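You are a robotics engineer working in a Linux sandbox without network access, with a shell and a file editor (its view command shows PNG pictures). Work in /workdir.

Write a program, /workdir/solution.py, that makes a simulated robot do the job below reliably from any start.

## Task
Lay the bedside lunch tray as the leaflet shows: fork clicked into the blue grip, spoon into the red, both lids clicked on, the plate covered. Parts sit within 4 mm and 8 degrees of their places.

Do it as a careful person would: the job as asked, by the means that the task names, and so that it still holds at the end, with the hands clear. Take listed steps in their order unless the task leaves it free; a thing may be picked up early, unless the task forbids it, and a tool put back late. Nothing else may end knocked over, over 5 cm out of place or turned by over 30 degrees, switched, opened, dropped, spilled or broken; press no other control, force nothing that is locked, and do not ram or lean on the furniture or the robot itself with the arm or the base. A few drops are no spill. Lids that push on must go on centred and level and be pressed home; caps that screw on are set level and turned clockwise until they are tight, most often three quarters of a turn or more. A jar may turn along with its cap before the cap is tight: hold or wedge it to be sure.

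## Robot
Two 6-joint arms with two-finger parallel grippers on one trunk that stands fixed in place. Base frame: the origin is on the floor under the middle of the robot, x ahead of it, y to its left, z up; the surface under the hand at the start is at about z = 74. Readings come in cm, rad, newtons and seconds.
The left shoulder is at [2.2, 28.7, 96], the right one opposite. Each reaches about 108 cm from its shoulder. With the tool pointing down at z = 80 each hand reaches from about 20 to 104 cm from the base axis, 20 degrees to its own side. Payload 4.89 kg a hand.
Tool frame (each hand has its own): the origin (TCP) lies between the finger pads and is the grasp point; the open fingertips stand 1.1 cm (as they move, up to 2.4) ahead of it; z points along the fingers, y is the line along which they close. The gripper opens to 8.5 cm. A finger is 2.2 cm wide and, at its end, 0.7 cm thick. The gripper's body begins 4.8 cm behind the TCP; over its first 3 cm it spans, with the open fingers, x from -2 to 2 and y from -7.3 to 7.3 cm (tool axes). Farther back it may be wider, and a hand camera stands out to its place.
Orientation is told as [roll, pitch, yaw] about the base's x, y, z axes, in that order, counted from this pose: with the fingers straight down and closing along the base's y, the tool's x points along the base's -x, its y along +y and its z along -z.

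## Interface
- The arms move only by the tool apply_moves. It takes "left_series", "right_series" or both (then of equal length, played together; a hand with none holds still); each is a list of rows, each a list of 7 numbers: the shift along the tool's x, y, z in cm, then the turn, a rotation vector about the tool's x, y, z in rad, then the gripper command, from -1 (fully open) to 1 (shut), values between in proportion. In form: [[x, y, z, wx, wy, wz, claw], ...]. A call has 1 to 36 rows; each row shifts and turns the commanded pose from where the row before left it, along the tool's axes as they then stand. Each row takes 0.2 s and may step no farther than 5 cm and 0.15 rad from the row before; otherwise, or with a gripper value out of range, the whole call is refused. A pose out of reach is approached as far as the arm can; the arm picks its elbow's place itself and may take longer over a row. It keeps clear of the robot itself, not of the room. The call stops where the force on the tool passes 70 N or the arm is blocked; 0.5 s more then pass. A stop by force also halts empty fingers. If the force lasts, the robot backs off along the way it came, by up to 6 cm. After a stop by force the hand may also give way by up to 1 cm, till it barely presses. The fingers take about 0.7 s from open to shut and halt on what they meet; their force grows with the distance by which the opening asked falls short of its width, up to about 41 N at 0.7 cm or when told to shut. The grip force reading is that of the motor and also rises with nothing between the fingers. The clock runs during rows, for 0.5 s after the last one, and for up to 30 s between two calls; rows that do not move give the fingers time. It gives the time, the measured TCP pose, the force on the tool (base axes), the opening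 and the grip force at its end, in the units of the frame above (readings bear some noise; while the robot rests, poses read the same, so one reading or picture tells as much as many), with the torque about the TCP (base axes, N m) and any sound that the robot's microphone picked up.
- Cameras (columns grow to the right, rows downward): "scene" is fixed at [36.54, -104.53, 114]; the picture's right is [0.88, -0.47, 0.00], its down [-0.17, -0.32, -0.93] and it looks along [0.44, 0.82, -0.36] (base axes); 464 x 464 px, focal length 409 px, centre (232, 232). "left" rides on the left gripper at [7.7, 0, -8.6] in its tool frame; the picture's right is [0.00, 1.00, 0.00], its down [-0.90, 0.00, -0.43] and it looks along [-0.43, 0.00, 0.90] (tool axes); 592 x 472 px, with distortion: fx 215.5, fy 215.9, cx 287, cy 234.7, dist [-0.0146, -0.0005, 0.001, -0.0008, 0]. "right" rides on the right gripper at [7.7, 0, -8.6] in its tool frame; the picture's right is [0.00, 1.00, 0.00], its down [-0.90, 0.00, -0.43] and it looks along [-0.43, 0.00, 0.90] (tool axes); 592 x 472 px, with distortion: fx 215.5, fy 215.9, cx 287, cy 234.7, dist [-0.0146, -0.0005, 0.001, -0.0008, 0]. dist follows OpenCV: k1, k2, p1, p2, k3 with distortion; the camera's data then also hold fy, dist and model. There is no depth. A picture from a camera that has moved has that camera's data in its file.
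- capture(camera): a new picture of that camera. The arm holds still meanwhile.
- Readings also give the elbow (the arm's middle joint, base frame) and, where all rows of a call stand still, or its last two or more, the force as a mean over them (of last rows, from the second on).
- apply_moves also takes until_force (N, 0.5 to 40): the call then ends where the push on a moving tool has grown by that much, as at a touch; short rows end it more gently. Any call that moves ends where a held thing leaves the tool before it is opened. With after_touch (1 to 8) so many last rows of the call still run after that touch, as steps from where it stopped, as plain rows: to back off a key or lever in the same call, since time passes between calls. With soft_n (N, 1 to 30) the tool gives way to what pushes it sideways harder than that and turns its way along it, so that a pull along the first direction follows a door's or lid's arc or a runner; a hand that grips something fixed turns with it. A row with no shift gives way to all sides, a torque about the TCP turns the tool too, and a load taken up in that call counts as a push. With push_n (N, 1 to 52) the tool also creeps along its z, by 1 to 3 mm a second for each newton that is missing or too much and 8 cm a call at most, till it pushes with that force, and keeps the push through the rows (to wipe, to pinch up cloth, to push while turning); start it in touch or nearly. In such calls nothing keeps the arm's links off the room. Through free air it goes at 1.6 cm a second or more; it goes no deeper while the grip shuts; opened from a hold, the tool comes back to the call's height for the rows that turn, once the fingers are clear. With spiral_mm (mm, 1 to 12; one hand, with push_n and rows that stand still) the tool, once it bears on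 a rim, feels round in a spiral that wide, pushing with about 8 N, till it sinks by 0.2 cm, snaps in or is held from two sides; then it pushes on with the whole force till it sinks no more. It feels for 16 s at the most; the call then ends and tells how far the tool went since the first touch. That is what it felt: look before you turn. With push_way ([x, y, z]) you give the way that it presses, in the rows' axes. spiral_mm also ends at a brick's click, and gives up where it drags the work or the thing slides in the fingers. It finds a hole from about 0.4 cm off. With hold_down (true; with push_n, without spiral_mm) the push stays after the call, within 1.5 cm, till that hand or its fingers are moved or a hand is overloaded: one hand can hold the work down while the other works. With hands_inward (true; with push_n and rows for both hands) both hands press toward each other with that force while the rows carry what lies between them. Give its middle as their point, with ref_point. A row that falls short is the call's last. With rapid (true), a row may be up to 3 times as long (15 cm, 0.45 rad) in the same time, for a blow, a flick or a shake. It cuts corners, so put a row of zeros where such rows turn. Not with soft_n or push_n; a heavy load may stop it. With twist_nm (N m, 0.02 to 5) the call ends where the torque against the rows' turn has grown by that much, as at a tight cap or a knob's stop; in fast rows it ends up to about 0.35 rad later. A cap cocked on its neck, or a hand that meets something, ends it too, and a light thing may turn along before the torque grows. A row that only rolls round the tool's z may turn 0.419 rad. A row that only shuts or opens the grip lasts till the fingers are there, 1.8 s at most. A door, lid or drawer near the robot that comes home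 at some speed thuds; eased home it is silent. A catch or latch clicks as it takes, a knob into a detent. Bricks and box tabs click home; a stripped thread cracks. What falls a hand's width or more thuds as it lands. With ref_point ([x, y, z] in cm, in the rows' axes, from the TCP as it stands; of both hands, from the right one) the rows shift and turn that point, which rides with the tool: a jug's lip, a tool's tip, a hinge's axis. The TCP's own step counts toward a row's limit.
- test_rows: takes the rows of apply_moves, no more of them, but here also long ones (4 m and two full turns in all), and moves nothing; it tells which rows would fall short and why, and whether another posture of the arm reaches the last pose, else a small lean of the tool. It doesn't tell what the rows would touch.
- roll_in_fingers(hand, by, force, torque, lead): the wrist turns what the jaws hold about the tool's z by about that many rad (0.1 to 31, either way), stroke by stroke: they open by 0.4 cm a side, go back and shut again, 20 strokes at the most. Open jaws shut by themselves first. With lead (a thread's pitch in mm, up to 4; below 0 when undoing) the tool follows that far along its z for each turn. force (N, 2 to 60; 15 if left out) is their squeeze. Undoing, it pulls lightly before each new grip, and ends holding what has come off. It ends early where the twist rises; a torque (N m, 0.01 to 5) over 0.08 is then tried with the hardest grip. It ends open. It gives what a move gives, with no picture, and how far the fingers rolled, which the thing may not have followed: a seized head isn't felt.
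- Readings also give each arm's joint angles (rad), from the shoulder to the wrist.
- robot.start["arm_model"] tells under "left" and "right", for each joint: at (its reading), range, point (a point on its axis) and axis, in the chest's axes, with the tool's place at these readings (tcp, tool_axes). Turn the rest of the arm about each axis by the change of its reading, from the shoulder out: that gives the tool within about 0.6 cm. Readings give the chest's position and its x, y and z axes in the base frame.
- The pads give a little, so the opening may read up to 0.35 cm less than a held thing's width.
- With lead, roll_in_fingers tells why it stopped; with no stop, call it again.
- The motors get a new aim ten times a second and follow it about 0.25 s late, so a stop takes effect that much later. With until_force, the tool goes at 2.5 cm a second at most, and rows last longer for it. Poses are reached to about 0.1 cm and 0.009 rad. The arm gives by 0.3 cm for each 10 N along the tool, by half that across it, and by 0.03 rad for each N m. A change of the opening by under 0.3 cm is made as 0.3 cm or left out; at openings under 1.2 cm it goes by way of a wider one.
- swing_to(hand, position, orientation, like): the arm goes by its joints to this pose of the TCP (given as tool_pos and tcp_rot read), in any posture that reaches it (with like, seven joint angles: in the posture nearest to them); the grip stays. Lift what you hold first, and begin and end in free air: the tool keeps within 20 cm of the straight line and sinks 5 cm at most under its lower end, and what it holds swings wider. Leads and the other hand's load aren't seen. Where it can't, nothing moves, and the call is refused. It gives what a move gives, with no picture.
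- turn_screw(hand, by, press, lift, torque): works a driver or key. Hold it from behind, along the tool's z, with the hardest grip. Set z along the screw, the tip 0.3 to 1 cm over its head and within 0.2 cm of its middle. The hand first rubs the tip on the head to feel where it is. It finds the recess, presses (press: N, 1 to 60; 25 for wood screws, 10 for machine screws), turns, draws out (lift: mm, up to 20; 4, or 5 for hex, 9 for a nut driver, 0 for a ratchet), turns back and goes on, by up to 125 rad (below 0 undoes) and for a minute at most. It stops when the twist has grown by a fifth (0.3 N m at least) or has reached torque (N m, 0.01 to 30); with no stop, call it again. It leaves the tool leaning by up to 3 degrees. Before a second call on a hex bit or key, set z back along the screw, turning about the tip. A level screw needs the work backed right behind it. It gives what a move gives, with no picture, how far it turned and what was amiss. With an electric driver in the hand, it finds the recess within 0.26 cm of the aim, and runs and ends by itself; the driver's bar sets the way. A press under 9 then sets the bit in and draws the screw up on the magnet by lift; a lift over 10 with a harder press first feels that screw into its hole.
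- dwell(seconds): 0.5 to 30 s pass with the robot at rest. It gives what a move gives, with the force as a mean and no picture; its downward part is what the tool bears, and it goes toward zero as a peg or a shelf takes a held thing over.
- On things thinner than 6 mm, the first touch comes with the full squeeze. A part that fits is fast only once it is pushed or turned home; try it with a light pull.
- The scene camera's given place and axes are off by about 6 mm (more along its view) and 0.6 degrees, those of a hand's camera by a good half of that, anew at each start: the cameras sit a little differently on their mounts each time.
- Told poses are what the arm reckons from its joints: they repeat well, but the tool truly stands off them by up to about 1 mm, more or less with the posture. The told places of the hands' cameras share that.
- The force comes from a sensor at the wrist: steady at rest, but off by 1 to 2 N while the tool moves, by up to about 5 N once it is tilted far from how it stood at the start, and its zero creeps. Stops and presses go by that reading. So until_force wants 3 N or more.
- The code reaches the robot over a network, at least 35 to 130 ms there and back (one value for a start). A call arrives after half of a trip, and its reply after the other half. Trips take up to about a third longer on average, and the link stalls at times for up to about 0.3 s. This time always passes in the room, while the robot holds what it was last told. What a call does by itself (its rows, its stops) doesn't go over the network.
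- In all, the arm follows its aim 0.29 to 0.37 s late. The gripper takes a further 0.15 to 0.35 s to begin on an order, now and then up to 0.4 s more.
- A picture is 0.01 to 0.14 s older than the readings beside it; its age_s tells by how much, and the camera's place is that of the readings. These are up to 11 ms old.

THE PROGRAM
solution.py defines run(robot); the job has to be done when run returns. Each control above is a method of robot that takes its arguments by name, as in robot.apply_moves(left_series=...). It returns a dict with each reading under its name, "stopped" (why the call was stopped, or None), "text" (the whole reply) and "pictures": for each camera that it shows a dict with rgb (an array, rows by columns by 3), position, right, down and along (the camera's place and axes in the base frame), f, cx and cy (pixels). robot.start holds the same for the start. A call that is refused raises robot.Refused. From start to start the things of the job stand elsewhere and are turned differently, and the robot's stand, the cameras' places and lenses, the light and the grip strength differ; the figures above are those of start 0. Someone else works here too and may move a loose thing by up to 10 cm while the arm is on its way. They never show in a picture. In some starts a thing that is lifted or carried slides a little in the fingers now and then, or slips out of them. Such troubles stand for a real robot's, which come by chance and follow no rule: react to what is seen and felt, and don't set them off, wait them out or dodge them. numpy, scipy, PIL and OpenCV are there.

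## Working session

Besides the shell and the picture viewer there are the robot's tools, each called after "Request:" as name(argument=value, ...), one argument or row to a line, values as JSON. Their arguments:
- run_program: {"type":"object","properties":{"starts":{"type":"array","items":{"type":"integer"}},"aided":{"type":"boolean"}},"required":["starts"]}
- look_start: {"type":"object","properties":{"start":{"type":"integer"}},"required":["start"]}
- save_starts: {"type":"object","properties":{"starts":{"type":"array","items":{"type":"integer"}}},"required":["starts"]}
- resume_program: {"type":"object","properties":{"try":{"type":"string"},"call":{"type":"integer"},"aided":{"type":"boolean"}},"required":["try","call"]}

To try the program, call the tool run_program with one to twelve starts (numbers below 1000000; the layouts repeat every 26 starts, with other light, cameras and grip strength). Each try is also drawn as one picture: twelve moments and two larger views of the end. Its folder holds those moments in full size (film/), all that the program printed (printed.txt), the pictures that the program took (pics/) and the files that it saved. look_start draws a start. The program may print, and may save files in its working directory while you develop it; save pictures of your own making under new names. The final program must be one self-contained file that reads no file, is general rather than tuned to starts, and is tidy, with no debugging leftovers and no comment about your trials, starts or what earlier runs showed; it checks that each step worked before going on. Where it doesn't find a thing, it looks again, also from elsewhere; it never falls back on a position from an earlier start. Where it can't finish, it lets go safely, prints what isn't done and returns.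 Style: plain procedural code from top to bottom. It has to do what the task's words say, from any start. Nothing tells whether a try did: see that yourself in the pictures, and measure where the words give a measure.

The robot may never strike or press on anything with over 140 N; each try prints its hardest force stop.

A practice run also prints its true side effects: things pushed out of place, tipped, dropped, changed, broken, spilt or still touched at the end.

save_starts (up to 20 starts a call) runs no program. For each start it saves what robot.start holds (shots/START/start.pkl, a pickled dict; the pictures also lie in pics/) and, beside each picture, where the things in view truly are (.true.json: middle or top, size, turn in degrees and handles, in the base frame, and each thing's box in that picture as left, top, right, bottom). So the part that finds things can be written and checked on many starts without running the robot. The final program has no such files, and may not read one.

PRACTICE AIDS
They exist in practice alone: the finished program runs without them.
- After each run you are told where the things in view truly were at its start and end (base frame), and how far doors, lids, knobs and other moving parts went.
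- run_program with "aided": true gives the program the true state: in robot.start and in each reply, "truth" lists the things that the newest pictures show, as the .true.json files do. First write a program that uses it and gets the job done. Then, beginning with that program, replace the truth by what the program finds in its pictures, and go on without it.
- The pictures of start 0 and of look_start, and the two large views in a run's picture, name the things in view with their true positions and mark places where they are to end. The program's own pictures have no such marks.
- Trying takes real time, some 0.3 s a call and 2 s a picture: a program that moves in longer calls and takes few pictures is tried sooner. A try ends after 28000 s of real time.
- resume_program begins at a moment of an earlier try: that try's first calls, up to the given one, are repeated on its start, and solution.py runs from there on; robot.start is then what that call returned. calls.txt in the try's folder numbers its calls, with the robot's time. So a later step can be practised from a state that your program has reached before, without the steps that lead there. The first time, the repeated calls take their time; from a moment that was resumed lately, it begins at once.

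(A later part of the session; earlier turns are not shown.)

```bash
cd /workdir; cat src/e_task.py | head -420
```

```text
# ----------------------------------------------------------------- looking

FOUND = 0.27
LOOSE = ("leaflet", "plate", "cover", "holder", "bowl", "bowl lid", "spout lid", "blue grip", "red grip",
         "pot", "card", "beaker", "cup", "rest", "spoon", "fork")
FOOT = {"card": 0.8, "fork": 1.4, "spoon": 1.4}
TOPPLING = ("blue grip", "red grip", "card", "beaker", "cup", "pot", "holder")
OVERVIEW = ((68, 42, 0, 0), (88, 38, 0, -12), (86, 10, 0, -12), (68, 8, 0, 0))
SECOND_LOOK = ((58, 55, -30, -20), (76, 58, 0, -15), (78, 24, 0, -25), (56, 16, 0, -15))
ROUND_ABOUT = ((0, -25), (-75, -25), (75, -25), (0, 25), (-140, -20), (0, 0), (-35, -35), (35, -35), (0, -45))
WIDE = (0.8, 0.6, 0.4, 0.25, 0.15, 0.1, 0.05)
ANY_WAY = (0.6, 0.6, 0.6, 0.15, 0.15, 0.15)

# Parts whose outline is the same end for end: dark and light points that tell, and the turn that swaps the ends.
HOLE = ring(0.25, 10), ring(0.95, 10), pose(z=10, roll=180)
MARKS = {"blue grip": HOLE, "red grip": HOLE,
         "card": (block((-2.2, 2.2), (0, 0), (3.6, 4.1)), block((-2.2, 2.2), (0, 0), (0.9, 1.4)), pose(z=5, pitch=180))}


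def overview(stations=OVERVIEW):
    """Photograph the whole table from high above, each hand its own half."""
    views = []
    for hand, side in SIDE.items():
        park(OTHER[hand])
        for x, y, yaw, lean in stations:
            travel(hand, pose(x, y * side, 107, yaw * side, lean) @ DOWN)
            views.append(photograph(hand))
    park("right")
    return views


def look_at(hand, target, away, stations, count=4):
    """Photograph a point from the first few of the stations (yaw, lean) that the hand can take."""
    views = []
    park(OTHER[hand])
    maps = relief(hand)
    for yaw, lean in stations:
        end = viewpoint(target, away, yaw * SIDE[hand], lean)
        if (len(views) < count and np.isfinite(strain(hand, end[None], opening(hand), maps)[0])
                and route(hand, tool(hand), end, opening(hand), maps) is not None):
            travel(hand, end)
            views.append(photograph(hand))
    return views


def look_round(target, away):
    """Photograph a point from several sides, with the nearer hand."""
    hand = "left" if target[1] > 0 else "right"
    park(OTHER[hand])
    jaws(hand, 8.5)
    return look_at(hand, target, away, ROUND_ABOUT)


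def note(name, frame):
    """Keep a thing's pose; what lies on the tray goes with the tray, and a standing card has its stand."""
    if name == "tray":
        for part in LAID:
            WORLD[part] = frame @ inv(WORLD["tray"]) @ WORLD[part]
    elif name == "card" and frame[2, 2] > 0.99 and np.abs((inv(WORLD["tray"]) @ frame)[:2, 3] / (20, 14)).max() > 1:
        WORLD["stand"] = frame @ pose(z=-FOOT["card"])
    WORLD[name] = frame


def postures(name):
    """The ways in which a thing can come to rest at the origin."""
    ways = [pose(yaw=yaw) for yaw in TURNS.get(name, (0,))]
    if name in TOPPLING:
        flat = pose(z=SOLIDS[name][0][:, 1].max(), roll=90) @ pose(*-middle(name))
        ways += [pose(yaw=yaw) @ flat for yaw in range(0, 180 if name in MARKS else 360, 12)]
    return ways


def calibrate(views, tray):
    """Fit the tray and, with it, how the cameras sit on their mounts."""
    return fit("tray", views, tray, (2, 2, 0, 0, 0, 0.1), mount_spread=(0.5,) * 3 + (0.01,) * 3, windows=WIDE)


def find_tray(views):
    """Search the middle of the table for the tray; give a rough pose."""
    screens = [screen(view, "tray") for view in views]
    for rough in scan("tray", views, screens, [pose(72, 0, TABLE, yaw) for yaw in range(0, 360, 10)], 28, 1.3)[:1]:
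        ways = [rough @ pose(yaw=yaw + flip) for yaw in range(-6, 7, 2) for flip in (0, 180)]
        for closer in scan("tray", views, screens, ways, 2, 0.4)[:1]:
            return closer
    raise RuntimeError("the tray is not found")


def find_set_out(name, views):
    """Search the whole table for a thing that stands as it was set out; give its pose and the grade."""
    turns, z = TURNS.get(name, (0,)), TABLE + FOOT.get(name, 0)
    if name == "leaflet":
        return find(name, views, [pose(102, 0, z, yaw) for yaw in turns], 30, 1.0)
    if name in CUTLERY and "rest" in WORLD:
        return find(name, views, [WORLD["rest"] @ pose(z=FOOT[name], yaw=yaw) for yaw in range(-12, 13, 4)], 4, 0.3)
    return best(find(name, views, [pose(79, y, z, yaw) for yaw in turns], 37, 0.7) for y in (-35, 35))


def survey():
    """Find the tray and every loose thing, and calibrate both cameras on the tray."""
    views = []
    WORLD.clear()
    for stations in (OVERVIEW, SECOND_LOOK):
        views += overview(stations)
        tray, grade = calibrate(views, find_tray(views))
        if grade > FOUND:
            note("tray", tray)
            for name in [name for name in LOOSE if name not in WORLD]:
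                frame, grade = find_set_out(name, views)
                if grade > FOUND:
                    note(name, frame)
            if WORLD.keys() >= set(LOOSE):
                break
    if "tray" not in WORLD:
        raise RuntimeError("the tray is not found")
    close = [view for hand in ("right", "left") for view in
             look_at(hand, WORLD["tray"][:3, 3], 24, ((-60, -20), (0, -5), (110, -5), (-130, -10)))]
    note("tray", calibrate(views + close, WORLD["tray"])[0])
    for name in WORLD.keys() & set(LOOSE):
        note(name, fit(name, views, WORLD[name], resting(name, WORLD[name]), windows=WIDE)[0])


def right_way_round(name, views, frame):
    """Turn a pose end for end if the part's dark mark shows at the other end."""
    dark, light, swap = MARKS[name]
    votes = []
    for way in (frame, frame @ swap):
        votes.append(0.0)
        for view in views:
            points = [place(way, dark), place(way, light)]
            sight = camera_of(view)[:3, 3] - points[0][0]
            facing = abs(sight @ way[:3, 1]) if name == "card" else sight @ way[:3, 2]
            free = lookup(screen(view, name), project(view, points[0])) < points[0][:, 2]
            if facing > 0.25 * norm(sight) and free.all():
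                low, high = (lookup(view["tone"][..., 0], project(view, part)).mean() + 10 for part in points)
                votes[-1] += np.log(high / low) - 0.1
    return frame if votes[0] >= votes[1] else frame @ swap


def search(name):
    """Find a part that is not where it was: near that place, however it lies, or else anywhere."""
    last = WORLD.pop(name, None)
    frame, grade = None, 0.0
    if last is not None:
        x, y = middle(name, last)[:2]
        views = look_round((x, y, TABLE + 2), 28)
        frames = [pose(x, y, TABLE + z) @ way for z in (0.1, 0.8, 1.6, 2.6, 4.0) for way in postures(name)]
        frame, grade = best([find(name, views, frames, 12, 0.6, ANY_WAY), find(name, views, [last], 3, 0.5, ANY_WAY)])
    if grade < 0.4:
        views = overview()
        frame, grade = best([(frame, grade)] + [
            find(name, views, [pose(79, y, TABLE + z) @ way for way in postures(name)], 37, 0.7, ANY_WAY)
            for y in (-35, 35) for z in (0, FOOT.get(name, FLOOR))])
    if grade > FOUND - 0.07:
        WORLD[name] = frame
        views = look_round(middle(name, frame), 20)
        frame, grade = find(name, views, [frame @ pose(yaw=yaw) for yaw in twirls(name)], 1.5, 0.3, ANY_WAY)
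    if grade < FOUND:
        WORLD.pop(name, None)
        raise RuntimeError("the %s is not found" % name)
    if name in MARKS and abs(frame[2, 2]) < 0.8:
        frame = right_way_round(name, views, frame)
    if name == "card" and last is not None and frame[:3, 0] @ last[:3, 0] < 0:
        frame = frame @ pose(yaw=180)
    note(name, pose(*frame[:3, 3], heading(frame)) if frame[2, 2] > np.cos(np.radians(3)) else frame)


def twirls(name):
    """Turns about a part's own axis that leave its outline much the same."""
    return TURNS[name] if name in ("plate", "holder", "spout lid") else (0,)


def recheck(name, view):
    """Correct a resting part's pose from a close picture; give how far it was off, in cm."""
    before = WORLD[name]
    frame, grade = fit(name, [view], before, resting(name, before))
    other, other_grade = find(name, [view], [before @ pose(yaw=yaw) for yaw in twirls(name)], 2.5, 0.3)
    if other_grade > 1.05 * grade:
        frame, grade = other, other_grade
    if grade < FOUND:
        raise RuntimeError("the %s is not where it was" % name)
    note(name, frame)
    return apart(before, frame)


def recheck_load(hand):
    """See how the held part sits in the fingers, and whether it has slid; give the picture."""
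    view = photograph(hand)
    name = HELD[hand][0]
    pads, deep = tool(hand) @ pose(z=1.5), name not in CUTLERY
    frame, grade = fit(name, [view], WORLD[name], (0.15, 0.05, 0, 0.02 * deep, 0.03 * deep, 0.03), pivot=pads)
    slid = hunt(name, [view], [screen(view, name)], WORLD[name], (0.9, 0, 0.9 * deep, 0, 0.15 * deep, 0), pads)
    slid, slid_grade = fit(name, [view], slid, (0.15, 0.05, 0.15 * deep, 0.02 * deep, 0.03 * deep, 0.03), pivot=pads)
    if slid_grade > 1.1 * grade and apart(frame, slid) > 0.7:
        frame, grade = slid, slid_grade
    if grade > FOUND:
        HELD[hand] = name, inv(tool(hand)) @ frame
        WORLD[name] = frame
    return view


def covered(name):
    return any(STEPS[part][0] == name for part in LAID)


def gone(name, view):
    """Tell whether a picture that should show a thing plainly does not."""
    points = place(WORLD[name], sample(LINES[name], spacing_for(name, 40))[0])
    plain = (lookup(screen(view, name), project(view, points)) < points[:, 2]).mean() > (0.35 if name == "tray" else 0.7)
    return (plain and distance(camera_of(view), WORLD[name]) < 48
            and fit(name, [view], WORLD[name], resting(name, WORLD[name]))[1] < FOUND - 0.07)


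def watch(view, target):
    """Find again whatever has left its place, by this picture; tell whether anything had."""
    names = [name for name in WORLD.keys() - {target, "rest", "stand"} if not covered(name) and gone(name, view)]
    for name in names:
        if name == "leaflet":
            frame, grade = find_set_out(name, overview())
            WORLD[name] = frame if grade > FOUND else WORLD[name]
        elif name == "tray" or name in LAID:
            inspect()
        else:
            search(name)
    return bool(names)


def goal_of(name):
    """Where a part belongs: on what carries it, but turned as the tray is."""
    base, local, _ = STEPS[name]
    spin = 0 if base == "tray" else heading(inv(WORLD[base]) @ goal_of(base))
    return WORLD[base] @ pose(yaw=spin) @ local


def misplaced(name):
    """How far a part lies from its place, as a share of the 4 mm and 8 degrees that are allowed."""
    error = inv(goal_of(name)) @ WORLD[name]
    shift = middle(name, WORLD[name]) - middle(name, goal_of(name))
    if name in CRADLES and not covered(name):
        shift -= np.clip(shift @ WORLD[name][:3, 2], -0.3, 0.6) * WORLD[name][:3, 2]
    period = GRASPS[name]["period"]
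    turn = abs((heading(error) + period / 2) % period - period / 2) if period > 10 else 0
    return max(norm(shift * [1, 1, 0.7]) / 0.4, turn / 8, angle(error[:3, 2], (0, 0, 1)) / 8)


def inspect():
    """Measure the tray again and see that what was laid on it is still in place."""
    views = look_round(WORLD["tray"][:3, 3], 27)
    tray, grade = fit("tray", views, WORLD["tray"], (0.5, 0.5, 0, 0, 0, 0.03), windows=WIDE)
    if grade < 0.4:
        note("tray", find_tray(overview()))
        views = look_round(WORLD["tray"][:3, 3], 27)
        tray, grade = fit("tray", views, WORLD["tray"], (1, 1, 0, 0, 0, 0.05), windows=WIDE)
    note("tray", tray)
    for name in [name for name in LAID if not covered(name)]:
        frame, grade = fit(name, views, WORLD[name], resting(name, WORLD[name]))
        WORLD[name] = frame if grade > FOUND else WORLD[name]
        if name not in CUTLERY + tuple(LIDS) and (grade < FOUND or misplaced(name) > 1):
            LAID.remove(name)


# ---------------------------------------------------------------- handling

NUDGES = ((0, 0), (0, 0), (0, 0.17), (0, -0.17), (0.17, 0), (-0.17, 0),
          (0.25, 0.25), (-0.25, -0.25), (0.25, -0.25), (-0.25, 0.25), (0, 0))


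def take(name, goal):
    """Grasp a part so that it can go to a goal; give the hand, and the goal turned to suit the grasp."""
    spec = GRASPS[name]
    watched = 0
    for _ in range(7):
        choice = plan(name, WORLD[name], goal())
        if choice is None:
            raise RuntimeError("no hand can take the %s to its place" % name)
        hand, grasp, shy, end = choice
        park(OTHER[hand])
        if watched == 0:
            watched = 1
            views = look_at(hand, (WORLD[name] + end)[:3, 3] / 2, 36, ((0, 0), (0, -20), (-40, -30)), 1)
            if any(watch(view, name) for view in views):
                continue
        jaws(hand, spec["gap"])
        travel(hand, backed_off(WORLD[name] @ grasp))
        if recheck(name, photograph(hand)) > 0.8:
            continue
        settle(hand, backed_off(WORLD[name] @ grasp, 0.8))
        view = photograph(hand)
        if recheck(name, view) > 0.25:
            continue
        if watched < 3 and watch(view, name):
            watched += 1
            continue
        aim = WORLD[name] @ grasp @ pose(z=min(shy, 0.3))
        if not move(hand, aim, 0.6, until_force=4):
            settle(hand, aim)
        if distance(tool(hand), aim) < 0.3 + min(shy, 0.4):
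            jaws(hand, spec["squeeze"])
            if abs(opening(hand) - spec["width"]) < min(0.5, 0.6 * spec["width"]):
                in_tool = inv(grasp)
                in_tool[2, 3] = (inv(tool(hand)) @ WORLD[name])[2, 3]
                HELD[hand] = name, in_tool
                STATE["origin"] = WORLD[name] = tool(hand) @ in_tool
                return hand, end
            jaws(hand, spec["gap"])
        move(hand, backed_off(tool(hand)))
        break
    raise RuntimeError("the %s could not be grasped" % name)


def lift(hand):
    move(hand, pose(z=2.5) @ tool(hand), 1.0)
    recheck_load(hand)


def let_go(hand):
    """Open the fingers a little and draw them back."""
    name, _ = HELD.pop(hand)
    jaws(hand, GRASPS[name]["width"] + 0.8)
    move(hand, backed_off(tool(hand), 0.5), 1.0)
    jaws(hand, GRASPS[name]["gap"])
    move(hand, backed_off(tool(hand), 0.5))


def put(hand, goal, depth):
    """Lower the held part into its place, feeling for the way in, and let go."""
    name = HELD[hand][0]

    def aim(x, y, z):
        return pose(*WORLD["tray"][:3, :3] @ (x, y, z)) @ goal @ inv(HELD[hand][1])

    travel(hand, aim(0, 0, depth + 1.5))
    for count, (x, y) in enumerate(NUDGES, 1):
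        if gone("tray", recheck_load(hand)):
            raise RuntimeError("the tray is not where it was")
        settle(hand, aim(x, y, depth + 0.5))
        move(hand, aim(x, y, -0.7), 0.2, until_force=3)
        if tool(hand)[2, 3] < aim(x, y, 0.3 if count < len(NUDGES) else 0.9)[2, 3]:
            return let_go(hand)
        move(hand, aim(x, y, depth + 1.2), 1.0)
    raise RuntimeError("the %s does not go into its place" % name)


def put_back(hand):
    """Set the held part down where it was taken, or else where it is."""
    try:
        travel(hand, pose(z=2.0) @ STATE["origin"] @ inv(HELD[hand][1]))
    finally:
        if hand in HELD:
            move(hand, pose(z=TABLE - tool(hand)[2, 3]) @ tool(hand), 0.3, until_force=3)
            let_go(hand)


def stopovers(name):
    """Places for a part that no single grasp takes to its goal, likeliest first."""
    if name in CRADLES:
        yield goal_of(name) @ HOLE[2], STEPS[name][2]
    spots = np.array([(x, y, TABLE) for x in range(-6, 30, 3) for y in range(-48, 49, 3)]) + WORLD["tray"][:3, 3] * [1, 0, 0]
    room = norm(np.concatenate(SOLIDS[name]) - middle(name), axis=1).max() + 1.5
    around_spots = spots[:, None] + np.concatenate([ring(radius, 0.1) for radius in np.linspace(0, room, 6)])
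    spots = spots[headroom(relief("left", skip=[name])[2:3], around_spots)[0] > 0]
    spots = spots[np.argsort(norm(spots - (WORLD[name] + goal_of(name))[:3, 3] / 2, axis=1))]
    ways = [way for way in postures(name) if (way[2, 2] > 0.9) != (name == "card")]
    for spot in spots[:24:8]:
        for way in ways[::len(ways) // 4 + 1]:
            yield pose(*spot) @ way, 0.3


def make_takeable(name):
    """Where no grasp suits both a part's present pose and its goal, set it down elsewhere first."""
    if plan(name, WORLD[name], goal_of(name)) is None:
        for stop, depth in stopovers(name):
            if plan(name, WORLD[name], stop) is not None and plan(name, stop, goal_of(name)) is not None:
                hand, end = take(name, lambda: stop)
                lift(hand)
                put(hand, end, depth)
                recheck(name, photograph(hand))
                return park(hand)


def hold_tray(hand, clear_of):
    """Press the tray onto the table with closed fingertips, out of the other hand's way."""
    maps = relief(hand, extra=clear_of)
    spots = np.array([(u, v, FLOOR + 1.0) for u in range(-16, 17, 2) for v in range(-9, 6, 2)])
    ways = [pose(yaw=yaw * SIDE[hand], pitch=-lean) @ DOWN @ pose(z=-tip_ahead(0))
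            for yaw in (-90, -60, -30) for lean in (20, 30, 40)]
    tools = np.array([pose(*tip) @ way for tip in place(WORLD["tray"], spots) for way in ways])
    costs = approach_strain(hand, pose(z=-0.5) @ tools, 0.0, maps)
    costs += 0.1 * norm(tools[:, :2, 3] - tool(OTHER[hand])[:2, 3], axis=1)
    if not np.isfinite(costs.min()):
        raise RuntimeError("no room to hold the tray")
    end = tools[costs.argmin()]
    jaws(hand, 0.0)
    travel(hand, backed_off(end))
    move(hand, end)
    if not move(hand, pose(z=-1.4) @ end, 0.2, until_force=4):
        raise RuntimeError("the tray is not felt")
    send(hand, np.zeros((5, 6)), push_n=30, push_way=[float(k) for k in -end[2, :3]], hold_down=True)


def push_till_click(hand, way, most):
    """Push in small steps along a direction; tell whether it clicked before the force got that high."""
    rest, clicks = np.array(STATE["reading"][hand + "_wrist_force"]), STATE["clicks"]
    row = np.r_[0.12 * way @ tool(hand)[:3, :3], 0, 0, 0]
    for _ in range(30):
        send(hand, [row])
        force = (rest - STATE["reading"][hand + "_wrist_force"]) @ way
        if STATE["clicks"] > clicks or force > most:
            break
    send(hand, [-row * force / 6])
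    return STATE["clicks"] > clicks


def thread(hand, name):
    """Bring the held cutlery's handle into the mouth of its grip and slide it in till it meets the catch."""
    grip, _, depth = STEPS[name]

    def aim(x, y, z):
        return goal_of(name) @ pose(x, y, z) @ inv(HELD[hand][1])
```

```bash
cd /workdir; cat src/e_task.py | tail -n +421; cat dev/wrap.py dev/inj.py dev/build.sh
```

```text
    travel(hand, aim(0, depth + 1.5, 1.0))
    hold_tray(OTHER[hand], arm_pieces(hand, aim(0, 0, 0)))
    for x, z in NUDGES:
        recheck(grip, recheck_load(hand))
        settle(hand, aim(x, depth + 0.6, 1.5 * z))
        move(hand, aim(x, 0.5, 1.5 * z), 0.3, until_force=4)
        if distance(tool(hand), aim(0, 0, 0)) < 2.0:
            return
        move(hand, aim(x, depth + 1.2, 1.5 * z), 0.5)
    raise RuntimeError("the %s does not go into its grip" % name)


def insert(name):
    """Click a piece of cutlery into its grip while the other hand holds the tray."""
    x, y, z = (inv(goal_of(name)) @ WORLD[name])[:3, 3]
    started = np.hypot(x, z) < 0.7 and -1 < y < 3.5 and angle(WORLD[name][:3, 1], goal_of(name)[:3, 1]) < 12
    if not started:
        make_takeable(name)
    hand, _ = take(name, lambda: WORLD[name] if started else goal_of(name))
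    if started:
        hold_tray(OTHER[hand], arm_pieces(hand, tool(hand)))
    else:
        lift(hand)
        thread(hand, name)
    clicked = push_till_click(hand, -goal_of(name)[:3, 1], 28)
    let_go(hand)
    move(OTHER[hand], pose(z=2.0) @ backed_off(tool(OTHER[hand])))
    view = photograph(hand)
    recheck(STEPS[name][0], view)
    if not clicked:
        raise RuntimeError("the %s did not click into its grip" % name)
    WORLD[name] = goal_of(name)


def press_lid(name):
    """Press a lid home with a fingertip on either side of its knob or spout."""
    height, drop = LIDS[name]
    width = 3.4
    turns = (0, 180) if name == "spout lid" else range(0, 360, 15)
    tools = np.array([WORLD[name] @ pose(z=height + 0.4, yaw=90 + yaw) @ DOWN @ pose(z=-tip_ahead(width)) for yaw in turns])
    for hand in sorted(SIDE, key=lambda side: distance(tool(side), WORLD[name])):
        costs = approach_strain(hand, tools, width, relief(hand, skip=[name]))
        if np.isfinite(costs.min()):
            break
        park(hand)
    else:
        raise RuntimeError("the %s cannot be reached" % name)
    end = tools[costs.argmin()]
    park(OTHER[hand])
    jaws(hand, width)
    travel(hand, pose(z=4.0) @ end)
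    settle(hand, end)
    clicked = push_till_click(hand, np.array([0, 0, -1.0]), 52)
    move(hand, backed_off(end), 1.0)
    if not clicked:
        raise RuntimeError("the %s did not click on" % name)
    WORLD[name] = WORLD[name] @ pose(z=-drop)


def lay(name, again):
    """Do one step of the leaflet; on a later attempt, first see where things have got to."""
    for hand in list(HELD):
        put_back(hand)
    if again or name not in WORLD:
        search(name)
    if again:
        inspect()
    for hand in SIDE:
        park(hand)
    if name in CUTLERY:
        return insert(name)
    if misplaced(name) > 0.9 or name in LIDS and again > 2:
        make_takeable(name)
        hand, end = take(name, lambda: goal_of(name))
        lift(hand)
        put(hand, end, STEPS[name][2])
        recheck(name, photograph(hand))
        if misplaced(name) > 0.8:
            raise RuntimeError("the %s is not quite in its place" % name)
    if name in LIDS:
        press_lid(name)


def attempt(step, *arguments):
    """Run a step and tell whether it worked."""
    try:
        step(*arguments)
    except RuntimeError as problem:
        print("%.0f s: %s" % (STATE["reading"]["t"], problem))
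        return False
    return True


def lay_all(tries):
    """Work through the steps that are still to do, each as soon as what it rests on is laid."""
    while True:
        due = [name for name, (base, _, _) in STEPS.items()
               if name not in LAID and base in LAID + ["tray"] and tries[name] < 8]
        if not due:
            return
        tries[due[0]] += 1
        if attempt(lay, due[0], tries[due[0]] - 1):
            LAID.append(due[0])
            if due[0] == CUTLERY[-1]:
                attempt(inspect)


def run(robot):
    begin(robot)
    if attempt(survey) or attempt(survey):
        tries = dict.fromkeys(STEPS, 0)
        for _ in range(3):
            lay_all(tries)
            for hand in list(HELD):
                attempt(put_back, hand)
            laid = len(LAID)
            if attempt(inspect) and len(LAID) == laid:
                break
    for hand in SIDE:
        attempt(park, hand)
    left_over = [name for name in STEPS if name not in LAID or misplaced(name) > 1]
    print("not done: " + ", ".join(left_over) if left_over else "the tray is laid")


# ---- development logging
import pickle as _pk, time as _tm, traceback as _tb, inspect as _ins, warnings as _wn, random as _rd
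_wn.simplefilter('ignore')
np.set_printoptions(suppress=True, precision=2, linewidth=200)
_L = open('log.txt', 'w'); _S = []; _depth = [0]; _T = {}; _done = set(); _msgs = []
_INJECT = globals().get('_INJECT', {})
def _log(*a): _L.write(' '.join(map(str, ('%6.1f' % STATE.get('reading', {}).get('t', 0), '  ' * _depth[0]) + a)) + '\n'); _L.flush()
_print = print
def print(*a): _log('PRINT', *a); _msgs.append(a[0])
_TN = {'tray': 'bedside tray', 'plate': 'lipped plate', 'cover': 'plate cover', 'bowl': 'pea soup bowl', 'bowl lid': 'soup bowl lid', 'holder': 'two-handled holder', 'pot': 'peach dessert pot', 'cup': 'tablet cup', 'beaker': 'feeding beaker', 'card': 'diet card', 'spout lid': 'spout lid', 'fork': 'short fork', 'spoon': 'short spoon', 'blue grip': 'weighted grip', 'red grip': 'weighted grip'}
def _cmp(n):
    T = [t for t in (STATE['robot'].last or {}).get('truth') or [] if t['name'] == _TN.get(n)]
    if not T or n not in WORLD: return ''
    P = np.concatenate(SOLIDS[n]); c = place(WORLD[n], (P.min(0) + P.max(0))[None] / 2)[0]
    t = min(T, key=lambda t: norm(c - t['centre']))
    return 'ERR %s %s tilt %.0f/%s yaw %.0f/%s' % (n, c - t['centre'], angle(WORLD[n][:3, 1 if n in CUTLERY else 2], (0, 0, 1)), t['tilt'], heading(WORLD[n]), t['yaw'])
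def _fmt(x):
    if isinstance(x, np.ndarray) and x.shape == (4, 4):
        return '<%.2f %.2f %.2f|%.0f %.0f %.0f>' % (*x[:3, 3], *Rotation.from_matrix(x[:3, :3]).as_euler('ZYX', degrees=True))
    if isinstance(x, (tuple, list)): return '(' + ', '.join(_fmt(y) for y in x[:4]) + (' ..' if len(x) > 4 else '') + ')'
    if isinstance(x, dict): return 'v%s' % x.get('id')
    if isinstance(x, (float, np.floating)): return '%.2f' % x
    return 'f' if callable(x) else str(x)[:60]
def _wrap(n, head):
    f = globals()[n]
    def g(*a, **k):
        if head: _log('>', n, _fmt(a))
        _depth[0] += 1; t0 = _tm.process_time()
        try: r = f(*a, **k)
        except Exception as e:
            _depth[0] -= 1; _log('!', n, repr(e)); raise
        _depth[0] -= 1
        if n == 'fit' and _ins.currentframe().f_back.f_code.co_name == 'find' or n == 'gone' and not r: return r
        e = _cmp(a[0]) if n in ('recheck', 'search') else _cmp(HELD[a[0]][0]) if n == 'recheck_load' else _cmp('tray') if n in ('inspect', 'survey') else ''
        if not head or r is not None or e: _log('=', n, _fmt(a[:1]) if not head else '', '->', _fmt(r), e, '%.0fs' % (_tm.process_time() - t0) if _tm.process_time() - t0 > 5 else '')
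        return r
    globals()[n] = g
class _Robot:
    def __init__(s, r): s.r = r; s.start = r.start; s.n = 0; s.last = None; s.Refused = r.Refused
    def capture(s, camera):
        s.n += 1; r = s.r.capture(camera=camera); s.last = r
        return r
    def apply_moves(s, **k):
        s.n += 1; h = 'left' if 'left_series' in k else 'right'; rows = k[h + '_series']
        if h in HELD and len(rows) > 6 and HELD[h][0] not in _done and 'travel' in [f.function for f in _ins.stack(0)]:
            n = HELD[h][0]; _done.add(n)
            if _rd.random() < _INJECT.get(n, 0):
                i = _rd.randrange(0, len(rows) - 4); rows = [list(x) for x in rows[:i + 4]]; k[h + '_series'] = rows
                for x in rows[i:]: x[6] = max(-1, 1 - (GRASPS[n]['width'] + 2.0) / 4.25)
                _log('INJECT', n, i)
        r = s.r.apply_moves(**k); extra = ' '.join('%s=%s' % (a[:5], b) for a, b in k.items() if 'series' not in a and 'way' not in a)
        _log('.%d' % s.n, h[0], len(rows), extra, np.array(r[h + '_tool_pos']), 'F', np.array(r[h + '_wrist_force']), 'w', r[h + '_grip_width'], 'g', r[h + '_grip_force'], r.get('heard') or '', (r['stopped'] or '').split(': ', 1)[-1][:45], '' if r['stopped'] or 'short' not in r['text'] and 'meet' not in r['text'] else r['text'][:300].replace('\n', ' '))
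        return r
_photo = photograph
def photograph(hand):
    v = _photo(hand); R = STATE['robot']; v['id'] = R.n; fr = _ins.stack(0)
    tag = '/'.join('%s:%s' % (f.function, f.frame.f_locals.get('name', '')) for f in fr[1:] if f.function not in ('g', 'run') and f.frame.f_globals is globals())
    _S.append(dict(id=R.n, hand=hand, tag=tag, line=fr[1].lineno, pic={k: x for k, x in R.last['pictures'][hand].items() if k != 'rgb'}, truth=R.last.get('truth'),
                   reading={k: x for k, x in STATE['reading'].items() if k not in ('pictures', 'arm_model', 'truth', 'text')}, world=dict(WORLD), held=dict(HELD), laid=list(LAID), mount=dict(STATE['mount']),
                   claw=dict(STATE['claw']), origin=STATE.get('origin')))
    _log('photo', R.n, hand, tag.split('/')[0])
    return v
for _n in ('lay', 'take', 'put', 'thread', 'hold_tray', 'press_lid', 'search', 'survey', 'push_till_click', 'put_back', 'inspect'):
    if _n in globals(): _wrap(_n, True)
for _n in ('plan', 'fit', 'find', 'recheck', 'recheck_load', 'gone', 'right_way_round', 'misplaced'): _wrap(_n, False)
_run = run
def run(robot):
    try: _run(_Robot(robot))
    except Exception as e:
        _log(_tb.format_exc()); _print('CRASH', repr(e))
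    finally:
        _pk.dump(_S, open('snaps.pkl', 'wb')); _print(len(_msgs) - 1, 'problems;', *_msgs[-1:], 'cpu %.0f' % _tm.process_time())
_INJECT = dict.fromkeys(STEPS, 0.3); _INJECT.update(dict.fromkeys(("blue grip", "red grip", "fork", "spoon", "card", "beaker"), 0.5))
#!/bin/bash
cd /workdir; cat src/a_model.py src/b_plan.py src/c_move.py src/d_see.py src/e_task.py $@ > solution.py; python -m pyflakes solution.py 2>/dev/null; python -c "import ast;ast.parse(open('solution.py').read())"; wc -l solution.py
```

```bash
cd /workdir/runs; for s in 5 6; do echo "== $s"; grep -E "PRINT|INJECT|= search|= inspect" 021_start$s/log.txt | cut -c1-170; done
```

```text
== 5
 163.1      INJECT red grip 18
 168.6  PRINT 169 s: the red grip fell from the fingers
 213.3    = search  -> None ERR red grip [-0.08  0.06 -0.03] tilt 90/90 yaw -12/167.0 
 239.0    = inspect  -> None ERR tray [ 0.01  0.11 -0.05] tilt 0/0 yaw -90/-90.0 
 455.2  = inspect  -> None ERR tray [ 0.02  0.09 -0.05] tilt 0/0 yaw -90/-90.0 
 480.7      INJECT pot 3
 483.1  PRINT 483 s: the pot fell from the fingers
 507.8    = search  -> None ERR pot [ 0.11  0.06 -0.04] tilt 84/85 yaw 89/-88.0 
 527.2    = inspect  -> None ERR tray [ 0.01  0.09 -0.05] tilt 0/0 yaw -90/-90.0 
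 532.9  PRINT 533 s: no hand can take the pot to its place
 559.6    = search  -> None ERR pot [ 0.1   0.05 -0.05] tilt 84/85 yaw 88/-88.0 
 579.0    = inspect  -> None ERR tray [ 0.03  0.09 -0.05] tilt 0/0 yaw -90/-90.0 
 584.6  PRINT 585 s: no hand can take the pot to its place
 611.6    = search  -> None ERR pot [ 0.09  0.05 -0.01] tilt 84/85 yaw 88/-88.0 
 630.9    = inspect  -> None ERR tray [ 0.02  0.09 -0.05] tilt 0/0 yaw -90/-90.0 
 636.4  PRINT 636 s: no hand can take the pot to its place
 663.6    = search  -> None ERR pot [ 0.12  0.06 -0.05] tilt 84/85 yaw 89/-88.0 
 683.0    = inspect  -> None ERR tray [ 0.02  0.09 -0.05] tilt 0/0 yaw -90/-90.0 
 688.5  PRINT 688 s: no hand can take the pot to its place
 715.4    = search  -> None ERR pot [ 0.09  0.07 -0.01] tilt 84/85 yaw 89/-88.0 
 734.8    = inspect  -> None ERR tray [ 0.02  0.1  -0.05] tilt 0/0 yaw -90/-90.0 
 740.3  PRINT 740 s: no hand can take the pot to its place
 767.6    = search  -> None ERR pot [ 0.09  0.06 -0.02] tilt 84/85 yaw 89/-88.0 
 787.0    = inspect  -> None ERR tray [ 0.03  0.09 -0.05] tilt 0/0 yaw -90/-90.0 
 792.6  PRINT 793 s: no hand can take the pot to its place
 819.7    = search  -> None ERR pot [ 0.09  0.06 -0.03] tilt 84/85 yaw 89/-88.0 
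 839.3    = inspect  -> None ERR tray [ 0.02  0.1  -0.05] tilt 0/0 yaw -90/-90.0 
 844.9  PRINT 845 s: no hand can take the pot to its place
 907.1      INJECT card 1
 909.2  PRINT 909 s: the card fell from the fingers
 934.1    = search  -> None ERR card [-0.01 -0.01 -0.07] tilt 0/0 yaw -91/-91.0 
 958.9    = inspect  -> None ERR tray [ 0.02  0.08 -0.05] tilt 0/0 yaw -90/-90.0 
1026.7  PRINT 1027 s: the plate fell from the fingers
1068.1    = search  -> None ERR plate [-0.1   0.05  0.02] tilt 0/0 yaw -81/-82.0 
1092.8    = inspect  -> None ERR tray [ 0.01  0.08 -0.05] tilt 0/0 yaw -90/-90.0 
1195.8      INJECT bowl 10
1199.7  PRINT 1200 s: the bowl fell from the fingers
1245.3    = search  -> None ERR bowl [-0.05  0.1  -0.05] tilt 0/0 yaw 11/-13.0 
1267.9    = inspect  -> None ERR tray [ 0.02  0.09 -0.05] tilt 0/0 yaw -90/-90.0 
1391.5      INJECT holder 6
1394.8  PRINT 1395 s: the holder fell from the fingers
1434.5    = search  -> None ERR holder [ 0.05  0.07 -0.08] tilt 7/7 yaw -90/-90.0 5s
1457.0    = inspect  -> None ERR tray [ 0.02  0.09 -0.05] tilt 0/0 yaw -90/-90.0 
1525.7      = inspect  -> None ERR tray [ 0.01  0.1  -0.05] tilt 0/0 yaw -90/-90.0 
1638.6  = inspect  -> None ERR tray [-0.    0.12 -0.05] tilt 0/0 yaw -90/-90.0 
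1644.3  PRINT not done: pot
== 6
 131.4      INJECT blue grip 4
 133.9  PRINT 134 s: the blue grip fell from the fingers
 166.7    = search  -> None ERR blue grip [0.07 0.   0.03] tilt 66/66 yaw 177/-24.0 
 190.2    = inspect  -> None ERR tray [ 0.09 -0.   -0.05] tilt 0/0 yaw -89/-89.0 
 261.7      INJECT red grip 9
 265.2  PRINT 265 s: the red grip fell from the fingers
 310.3    = search  -> None ERR red grip [ 0.1  -0.02  0.01] tilt 90/90 yaw 36/36.0 5s
 336.3    = inspect  -> None ERR tray [ 0.1   0.02 -0.05] tilt 0/0 yaw -89/-89.0 
 439.4      = search  -> None ERR spoon [0.14 0.1  0.12] tilt 90/90 yaw 161/-18.0 11s
 459.6      INJECT fork 20
 465.4  PRINT 465 s: the fork fell from the fingers
 510.2    = search  -> None ERR fork [0.02 0.   0.02] tilt 90/90 yaw -98/82.0 
 531.8    = inspect  -> None ERR tray [ 0.09  0.01 -0.05] tilt 0/0 yaw -89/-89.0 
 689.3  = inspect  -> None ERR tray [ 0.09  0.01 -0.05] tilt 0/0 yaw -89/-89.0 
 712.0      INJECT pot 1
 714.0  PRINT 714 s: the pot fell from the fingers
 741.5    = search  -> None ERR pot [0.09 0.02 0.01] tilt 0/0 yaw -45/119.0 6s
 760.5    = inspect  -> None ERR tray [ 0.1   0.02 -0.05] tilt 0/0 yaw -89/-89.0 
 860.0      INJECT card 0
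 861.9  PRINT 862 s: the card fell from the fingers
 887.1    = search  -> None ERR card [0.05 0.05 0.11] tilt 85/90 yaw -87/-87.0 
 913.2    = inspect  -> None ERR tray [ 0.08  0.01 -0.05] tilt 0/0 yaw -89/-89.0 
 918.8  PRINT 919 s: no hand can take the card to its place
 946.3    = search  -> None ERR card [0.03 0.05 0.13] tilt 85/90 yaw -87/-87.0 
 971.0    = inspect  -> None ERR tray [ 0.09  0.01 -0.05] tilt 0/0 yaw -89/-89.0 
 976.6  PRINT 977 s: no hand can take the card to its place
1004.3    = search  -> None ERR card [0.05 0.03 0.1 ] tilt 85/90 yaw -87/-87.0 
1029.2    = inspect  -> None ERR tray [ 0.09  0.02 -0.05] tilt 0/0 yaw -89/-89.0 
1034.7  PRINT 1035 s: no hand can take the card to its place
1061.8    = search  -> None ERR card [0.04 0.05 0.1 ] tilt 85/90 yaw -87/-87.0 
1086.6    = inspect  -> None ERR tray [ 0.08  0.01 -0.05] tilt 0/0 yaw -89/-89.0 
1092.1  PRINT 1092 s: no hand can take the card to its place
1119.6    = search  -> None ERR card [0.04 0.05 0.12] tilt 85/90 yaw -87/-87.0 
1144.4    = inspect  -> None ERR tray [ 0.1   0.01 -0.05] tilt 0/0 yaw -89/-89.0 
1149.9  PRINT 1150 s: no hand can take the card to its place
1177.4    = search  -> None ERR card [0.04 0.05 0.12] tilt 85/90 yaw -87/-87.0 
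1202.2    = inspect  -> None ERR tray [ 0.09  0.01 -0.05] tilt 0/0 yaw -89/-89.0 
1207.7  PRINT 1208 s: no hand can take the card to its place
1235.3    = search  -> None ERR card [0.05 0.03 0.11] tilt 85/90 yaw -87/-87.0 
1260.1    = inspect  -> None ERR tray [ 0.08  0.02 -0.05] tilt 0/0 yaw -89/-89.0 
1265.6  PRINT 1266 s: no hand can take the card to its place
1293.7      = inspect  -> None ERR tray [ 0.09  0.01 -0.05] tilt 0/0 yaw -89/-89.0 
1315.7      INJECT plate 3
1318.1  PRINT 1318 s: the plate fell from the fingers
1351.9    = search  -> None ERR plate [ 0.06  0.   -0.  ] tilt 0/0 yaw -151/-151.0 
1375.8    = inspect  -> None ERR tray [ 0.1   0.01 -0.05] tilt 0/0 yaw -89/-89.0 
1408.6      = inspect  -> None ERR tray [ 0.08  0.02 -0.05] tilt 0/0 yaw -89/-89.0 
1735.3  = inspect  -> None ERR tray [ 0.05  0.01 -0.05] tilt 0/0 yaw -89/-89.0 
1741.0  PRINT not done: card
```

```bash
cd /workdir/runs; for s in 0 3; do echo "== $s"; grep -E "PRINT|INJECT|= search" 021_start$s/log.txt | cut -c1-170; done
```

```text
== 0
 184.4      INJECT red grip 3
 187.0  PRINT 187 s: the red grip fell from the fingers
 233.5    = search  -> None ERR red grip [-0.14  0.03 -0.01] tilt 90/90 yaw 54/54.0 
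 333.4      INJECT fork 19
 339.2  PRINT 339 s: the fork fell from the fingers
 392.8    = search  -> None ERR fork [11.94  1.48  0.15] tilt 91/87 yaw -178/72.0 12s
 421.5  PRINT 422 s: no hand can take the fork to its place
 468.5    = search  -> None ERR fork [11.85  0.91 -0.06] tilt 88/87 yaw 166/72.0 12s
 497.0  PRINT 497 s: no hand can take the fork to its place
 543.4    = search  -> None ERR fork [12.02  4.13  0.13] tilt 91/87 yaw -177/72.0 12s
 572.0  PRINT 572 s: no hand can take the fork to its place
 615.8    = search  -> None ERR fork [12.54 21.04  0.04] tilt 91/87 yaw -2/72.0 10s
 641.2  PRINT 641 s: no hand can take the fork to its place
 680.8    = search  -> None ERR fork [12.55 21.23  0.04] tilt 90/87 yaw -1/72.0 10s
 706.1  PRINT 706 s: no hand can take the fork to its place
 744.0    = search  -> None ERR fork [12.03 20.84  0.77] tilt 92/87 yaw -4/72.0 11s
 769.3  PRINT 769 s: no hand can take the fork to its place
 806.5    = search  -> None ERR fork [12.49 22.57  0.24] tilt 89/87 yaw 2/72.0 10s
 831.9  PRINT 832 s: no hand can take the fork to its place
 853.7      INJECT spoon 9
 857.5  PRINT 858 s: the spoon fell from the fingers
 900.2    = search  -> None ERR spoon [ 4.7  10.6   1.09] tilt 85/90 yaw -110/-91.0 10s
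1122.8  PRINT 1123 s: the pot is not quite in its place
1161.2    = search  -> None ERR pot [0.14 0.07 0.05] tilt 0/0 yaw 14/-68.0 
1238.2      INJECT cup 5
1241.2  PRINT 1241 s: the cup fell from the fingers
1290.1    = search  -> None ERR cup [-0.08  0.04 -0.03] tilt 0/3 yaw 5/75.0 10s
1477.6      INJECT plate 1
1479.8  PRINT 1480 s: the plate fell from the fingers
1514.0    = search  -> None ERR card [0.06 0.18 0.02] tilt 0/8 yaw -91/-91.0 
1587.7    = search  -> None ERR plate [-0.09  0.15  0.  ] tilt 0/0 yaw -81/-81.0 
1713.2    = search  -> None ERR card [ 0.07  0.19 -0.  ] tilt 0/8 yaw -91/-91.0 
1811.0      INJECT bowl 2
1813.3  PRINT 1813 s: the bowl fell from the fingers
1849.0    = search  -> None ERR bowl [0.04 0.06 0.07] tilt 0/0 yaw 4/-9.0 
1944.4    = search  -> None ERR card [ 0.08  0.2  -0.01] tilt 0/8 yaw -91/-91.0 
2066.3      INJECT holder 5
2069.2  PRINT 2069 s: the holder fell from the fingers
2118.1    = search  -> None ERR holder [ 0.12  0.02 -0.01] tilt 17/18 yaw 83/-97.0 
2216.2    = search  -> None ERR card [ 0.09  0.17 -0.  ] tilt 0/8 yaw -91/-91.0 
2532.1    = search  -> None ERR card [0.04 0.16 0.04] tilt 0/8 yaw -91/-91.0 
2781.6  PRINT 2782 s: the card does not go into its place
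2830.6    = search  -> None ERR card [-0.06  0.1  -0.01] tilt 106/106 yaw -91/-92.0 
2920.3  PRINT 2920 s: no hand can take the card to its place
2956.6    = search  -> None ERR card [-0.07  0.1  -0.02] tilt 106/106 yaw -91/-92.0 
3043.1  PRINT 3043 s: no hand can take the card to its place
3097.8  PRINT 3098 s: the plate is not found
3137.5  PRINT 3138 s: the plate is not found
3175.1  PRINT 3175 s: the plate is not found
3213.3  PRINT 3213 s: the plate is not found
3249.2  PRINT 3249 s: the plate is not found
3285.0  PRINT 3285 s: the plate is not found
3373.7  PRINT not done: fork, spoon, card, plate, cover
== 3
 164.6      = search  -> None ERR red grip [-0.06  0.01  0.06] tilt 0/0 yaw 2/-173.0 
 219.1      = search  -> None ERR red grip [-0.06 -0.01  0.06] tilt 0/0 yaw -6/-173.0 
 350.4  PRINT 350 s: no hand can take the fork to its place
 392.2    = search  -> None ERR fork [-0.01  0.1  -0.02] tilt 90/90 yaw 164/-16.0 12s
 417.3  PRINT 417 s: no hand can take the fork to its place
 458.2    = search  -> None ERR fork [-0.01  0.1  -0.01] tilt 90/90 yaw 164/-16.0 11s
 483.4  PRINT 483 s: no hand can take the fork to its place
 523.3    = search  -> None ERR fork [-0.01  0.09 -0.03] tilt 90/90 yaw 164/-16.0 10s
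 548.2  PRINT 548 s: no hand can take the fork to its place
 588.5    = search  -> None ERR fork [-0.02  0.11 -0.01] tilt 90/90 yaw 164/-16.0 10s
 613.3  PRINT 613 s: no hand can take the fork to its place
 653.0    = search  -> None ERR fork [-0.01  0.1  -0.02] tilt 90/90 yaw 164/-16.0 10s
 678.0  PRINT 678 s: no hand can take the fork to its place
 717.7    = search  -> None ERR fork [-0.02  0.1  -0.03] tilt 90/90 yaw 164/-16.0 10s
 742.8  PRINT 743 s: no hand can take the fork to its place
 782.5    = search  -> None ERR fork [-0.01  0.11 -0.02] tilt 90/90 yaw 164/-16.0 10s
 807.4  PRINT 807 s: no hand can take the fork to its place
 807.4  PRINT 807 s: no hand can take the spoon to its place
 848.0    = search  -> None ERR spoon [-0.03  0.13  0.03] tilt 90/90 yaw 164/-16.0 10s
 873.2  PRINT 873 s: no hand can take the spoon to its place
 913.1    = search  -> None ERR spoon [-0.04  0.14  0.05] tilt 90/90 yaw 164/-16.0 10s
 938.3  PRINT 938 s: no hand can take the spoon to its place
 978.5    = search  -> None ERR spoon [-0.04  0.14  0.06] tilt 90/90 yaw 164/-16.0 10s
1003.7  PRINT 1004 s: no hand can take the spoon to its place
1044.2    = search  -> None ERR spoon [-0.03  0.14  0.07] tilt 90/90 yaw 164/-16.0 11s
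1069.5  PRINT 1070 s: no hand can take the spoon to its place
1109.2    = search  -> None ERR spoon [-0.03  0.14  0.03] tilt 90/90 yaw 164/-16.0 10s
1134.4  PRINT 1134 s: no hand can take the spoon to its place
1174.2    = search  -> None ERR spoon [-0.02  0.13  0.05] tilt 90/90 yaw 164/-16.0 10s
1199.5  PRINT 1200 s: no hand can take the spoon to its place
1239.5    = search  -> None ERR spoon [-0.04  0.14  0.06] tilt 90/90 yaw 164/-16.0 10s
1264.7  PRINT 1265 s: no hand can take the spoon to its place
1325.5      = search  -> None ERR spout lid [-0.05  0.04 -0.01] tilt 0/0 yaw -32/-33.0 
1331.8  PRINT 1332 s: the pot is not where it was
1368.1    = search  -> None ERR pot [-27.35 -14.44  -2.87] tilt 101/0 yaw 163/108.0 
1393.7  PRINT 1394 s: no hand can take the pot to its place
1428.5    = search  -> None ERR pot [-27.72 -14.66  -2.2 ] tilt 112/0 yaw 166/108.0 5s
1454.2  PRINT 1454 s: no hand can take the pot to its place
1489.2    = search  -> None ERR pot [-27.72 -14.66  -2.18] tilt 112/0 yaw 168/108.0 5s
1514.9  PRINT 1515 s: no hand can take the pot to its place
1549.6    = search  -> None ERR pot [-27.73 -14.67  -2.3 ] tilt 111/0 yaw 166/108.0 
1575.3  PRINT 1575 s: no hand can take the pot to its place
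1609.9    = search  -> None ERR pot [-27.75 -14.65  -2.19] tilt 112/0 yaw 157/108.0 
1635.8  PRINT 1636 s: no hand can take the pot to its place
1670.0    = search  -> None ERR pot [-27.72 -14.66  -2.21] tilt 112/0 yaw 154/108.0 
1695.7  PRINT 1696 s: no hand can take the pot to its place
1730.3    = search  -> None ERR pot [-27.45 -14.59  -2.65] tilt 105/0 yaw 152/108.0 5s
1756.0  PRINT 1756 s: no hand can take the pot to its place
1853.4      INJECT plate 17
1858.6  PRINT 1859 s: the plate fell from the fingers
1900.3    = search  -> None ERR plate [-0.03  0.01 -0.04] tilt 5/5 yaw -30/-30.0 
2030.4      INJECT bowl 9
2034.0  PRINT 2034 s: the bowl fell from the fingers
2077.3    = search  -> None ERR bowl [ 0.01  0.1  -0.  ] tilt 0/0 yaw 25/46.0 
2245.2      = search  -> None ERR pot [-28.89  -3.07  -1.73] tilt 116/0 yaw -3/108.0 
2263.6      INJECT holder 14
2268.2  PRINT 2268 s: the holder fell from the fingers
2307.0    = search  -> None ERR holder [-0.08  0.11 -0.14] tilt 0/0 yaw 89/89.0 
2491.1  PRINT not done: fork, spoon, pot
```

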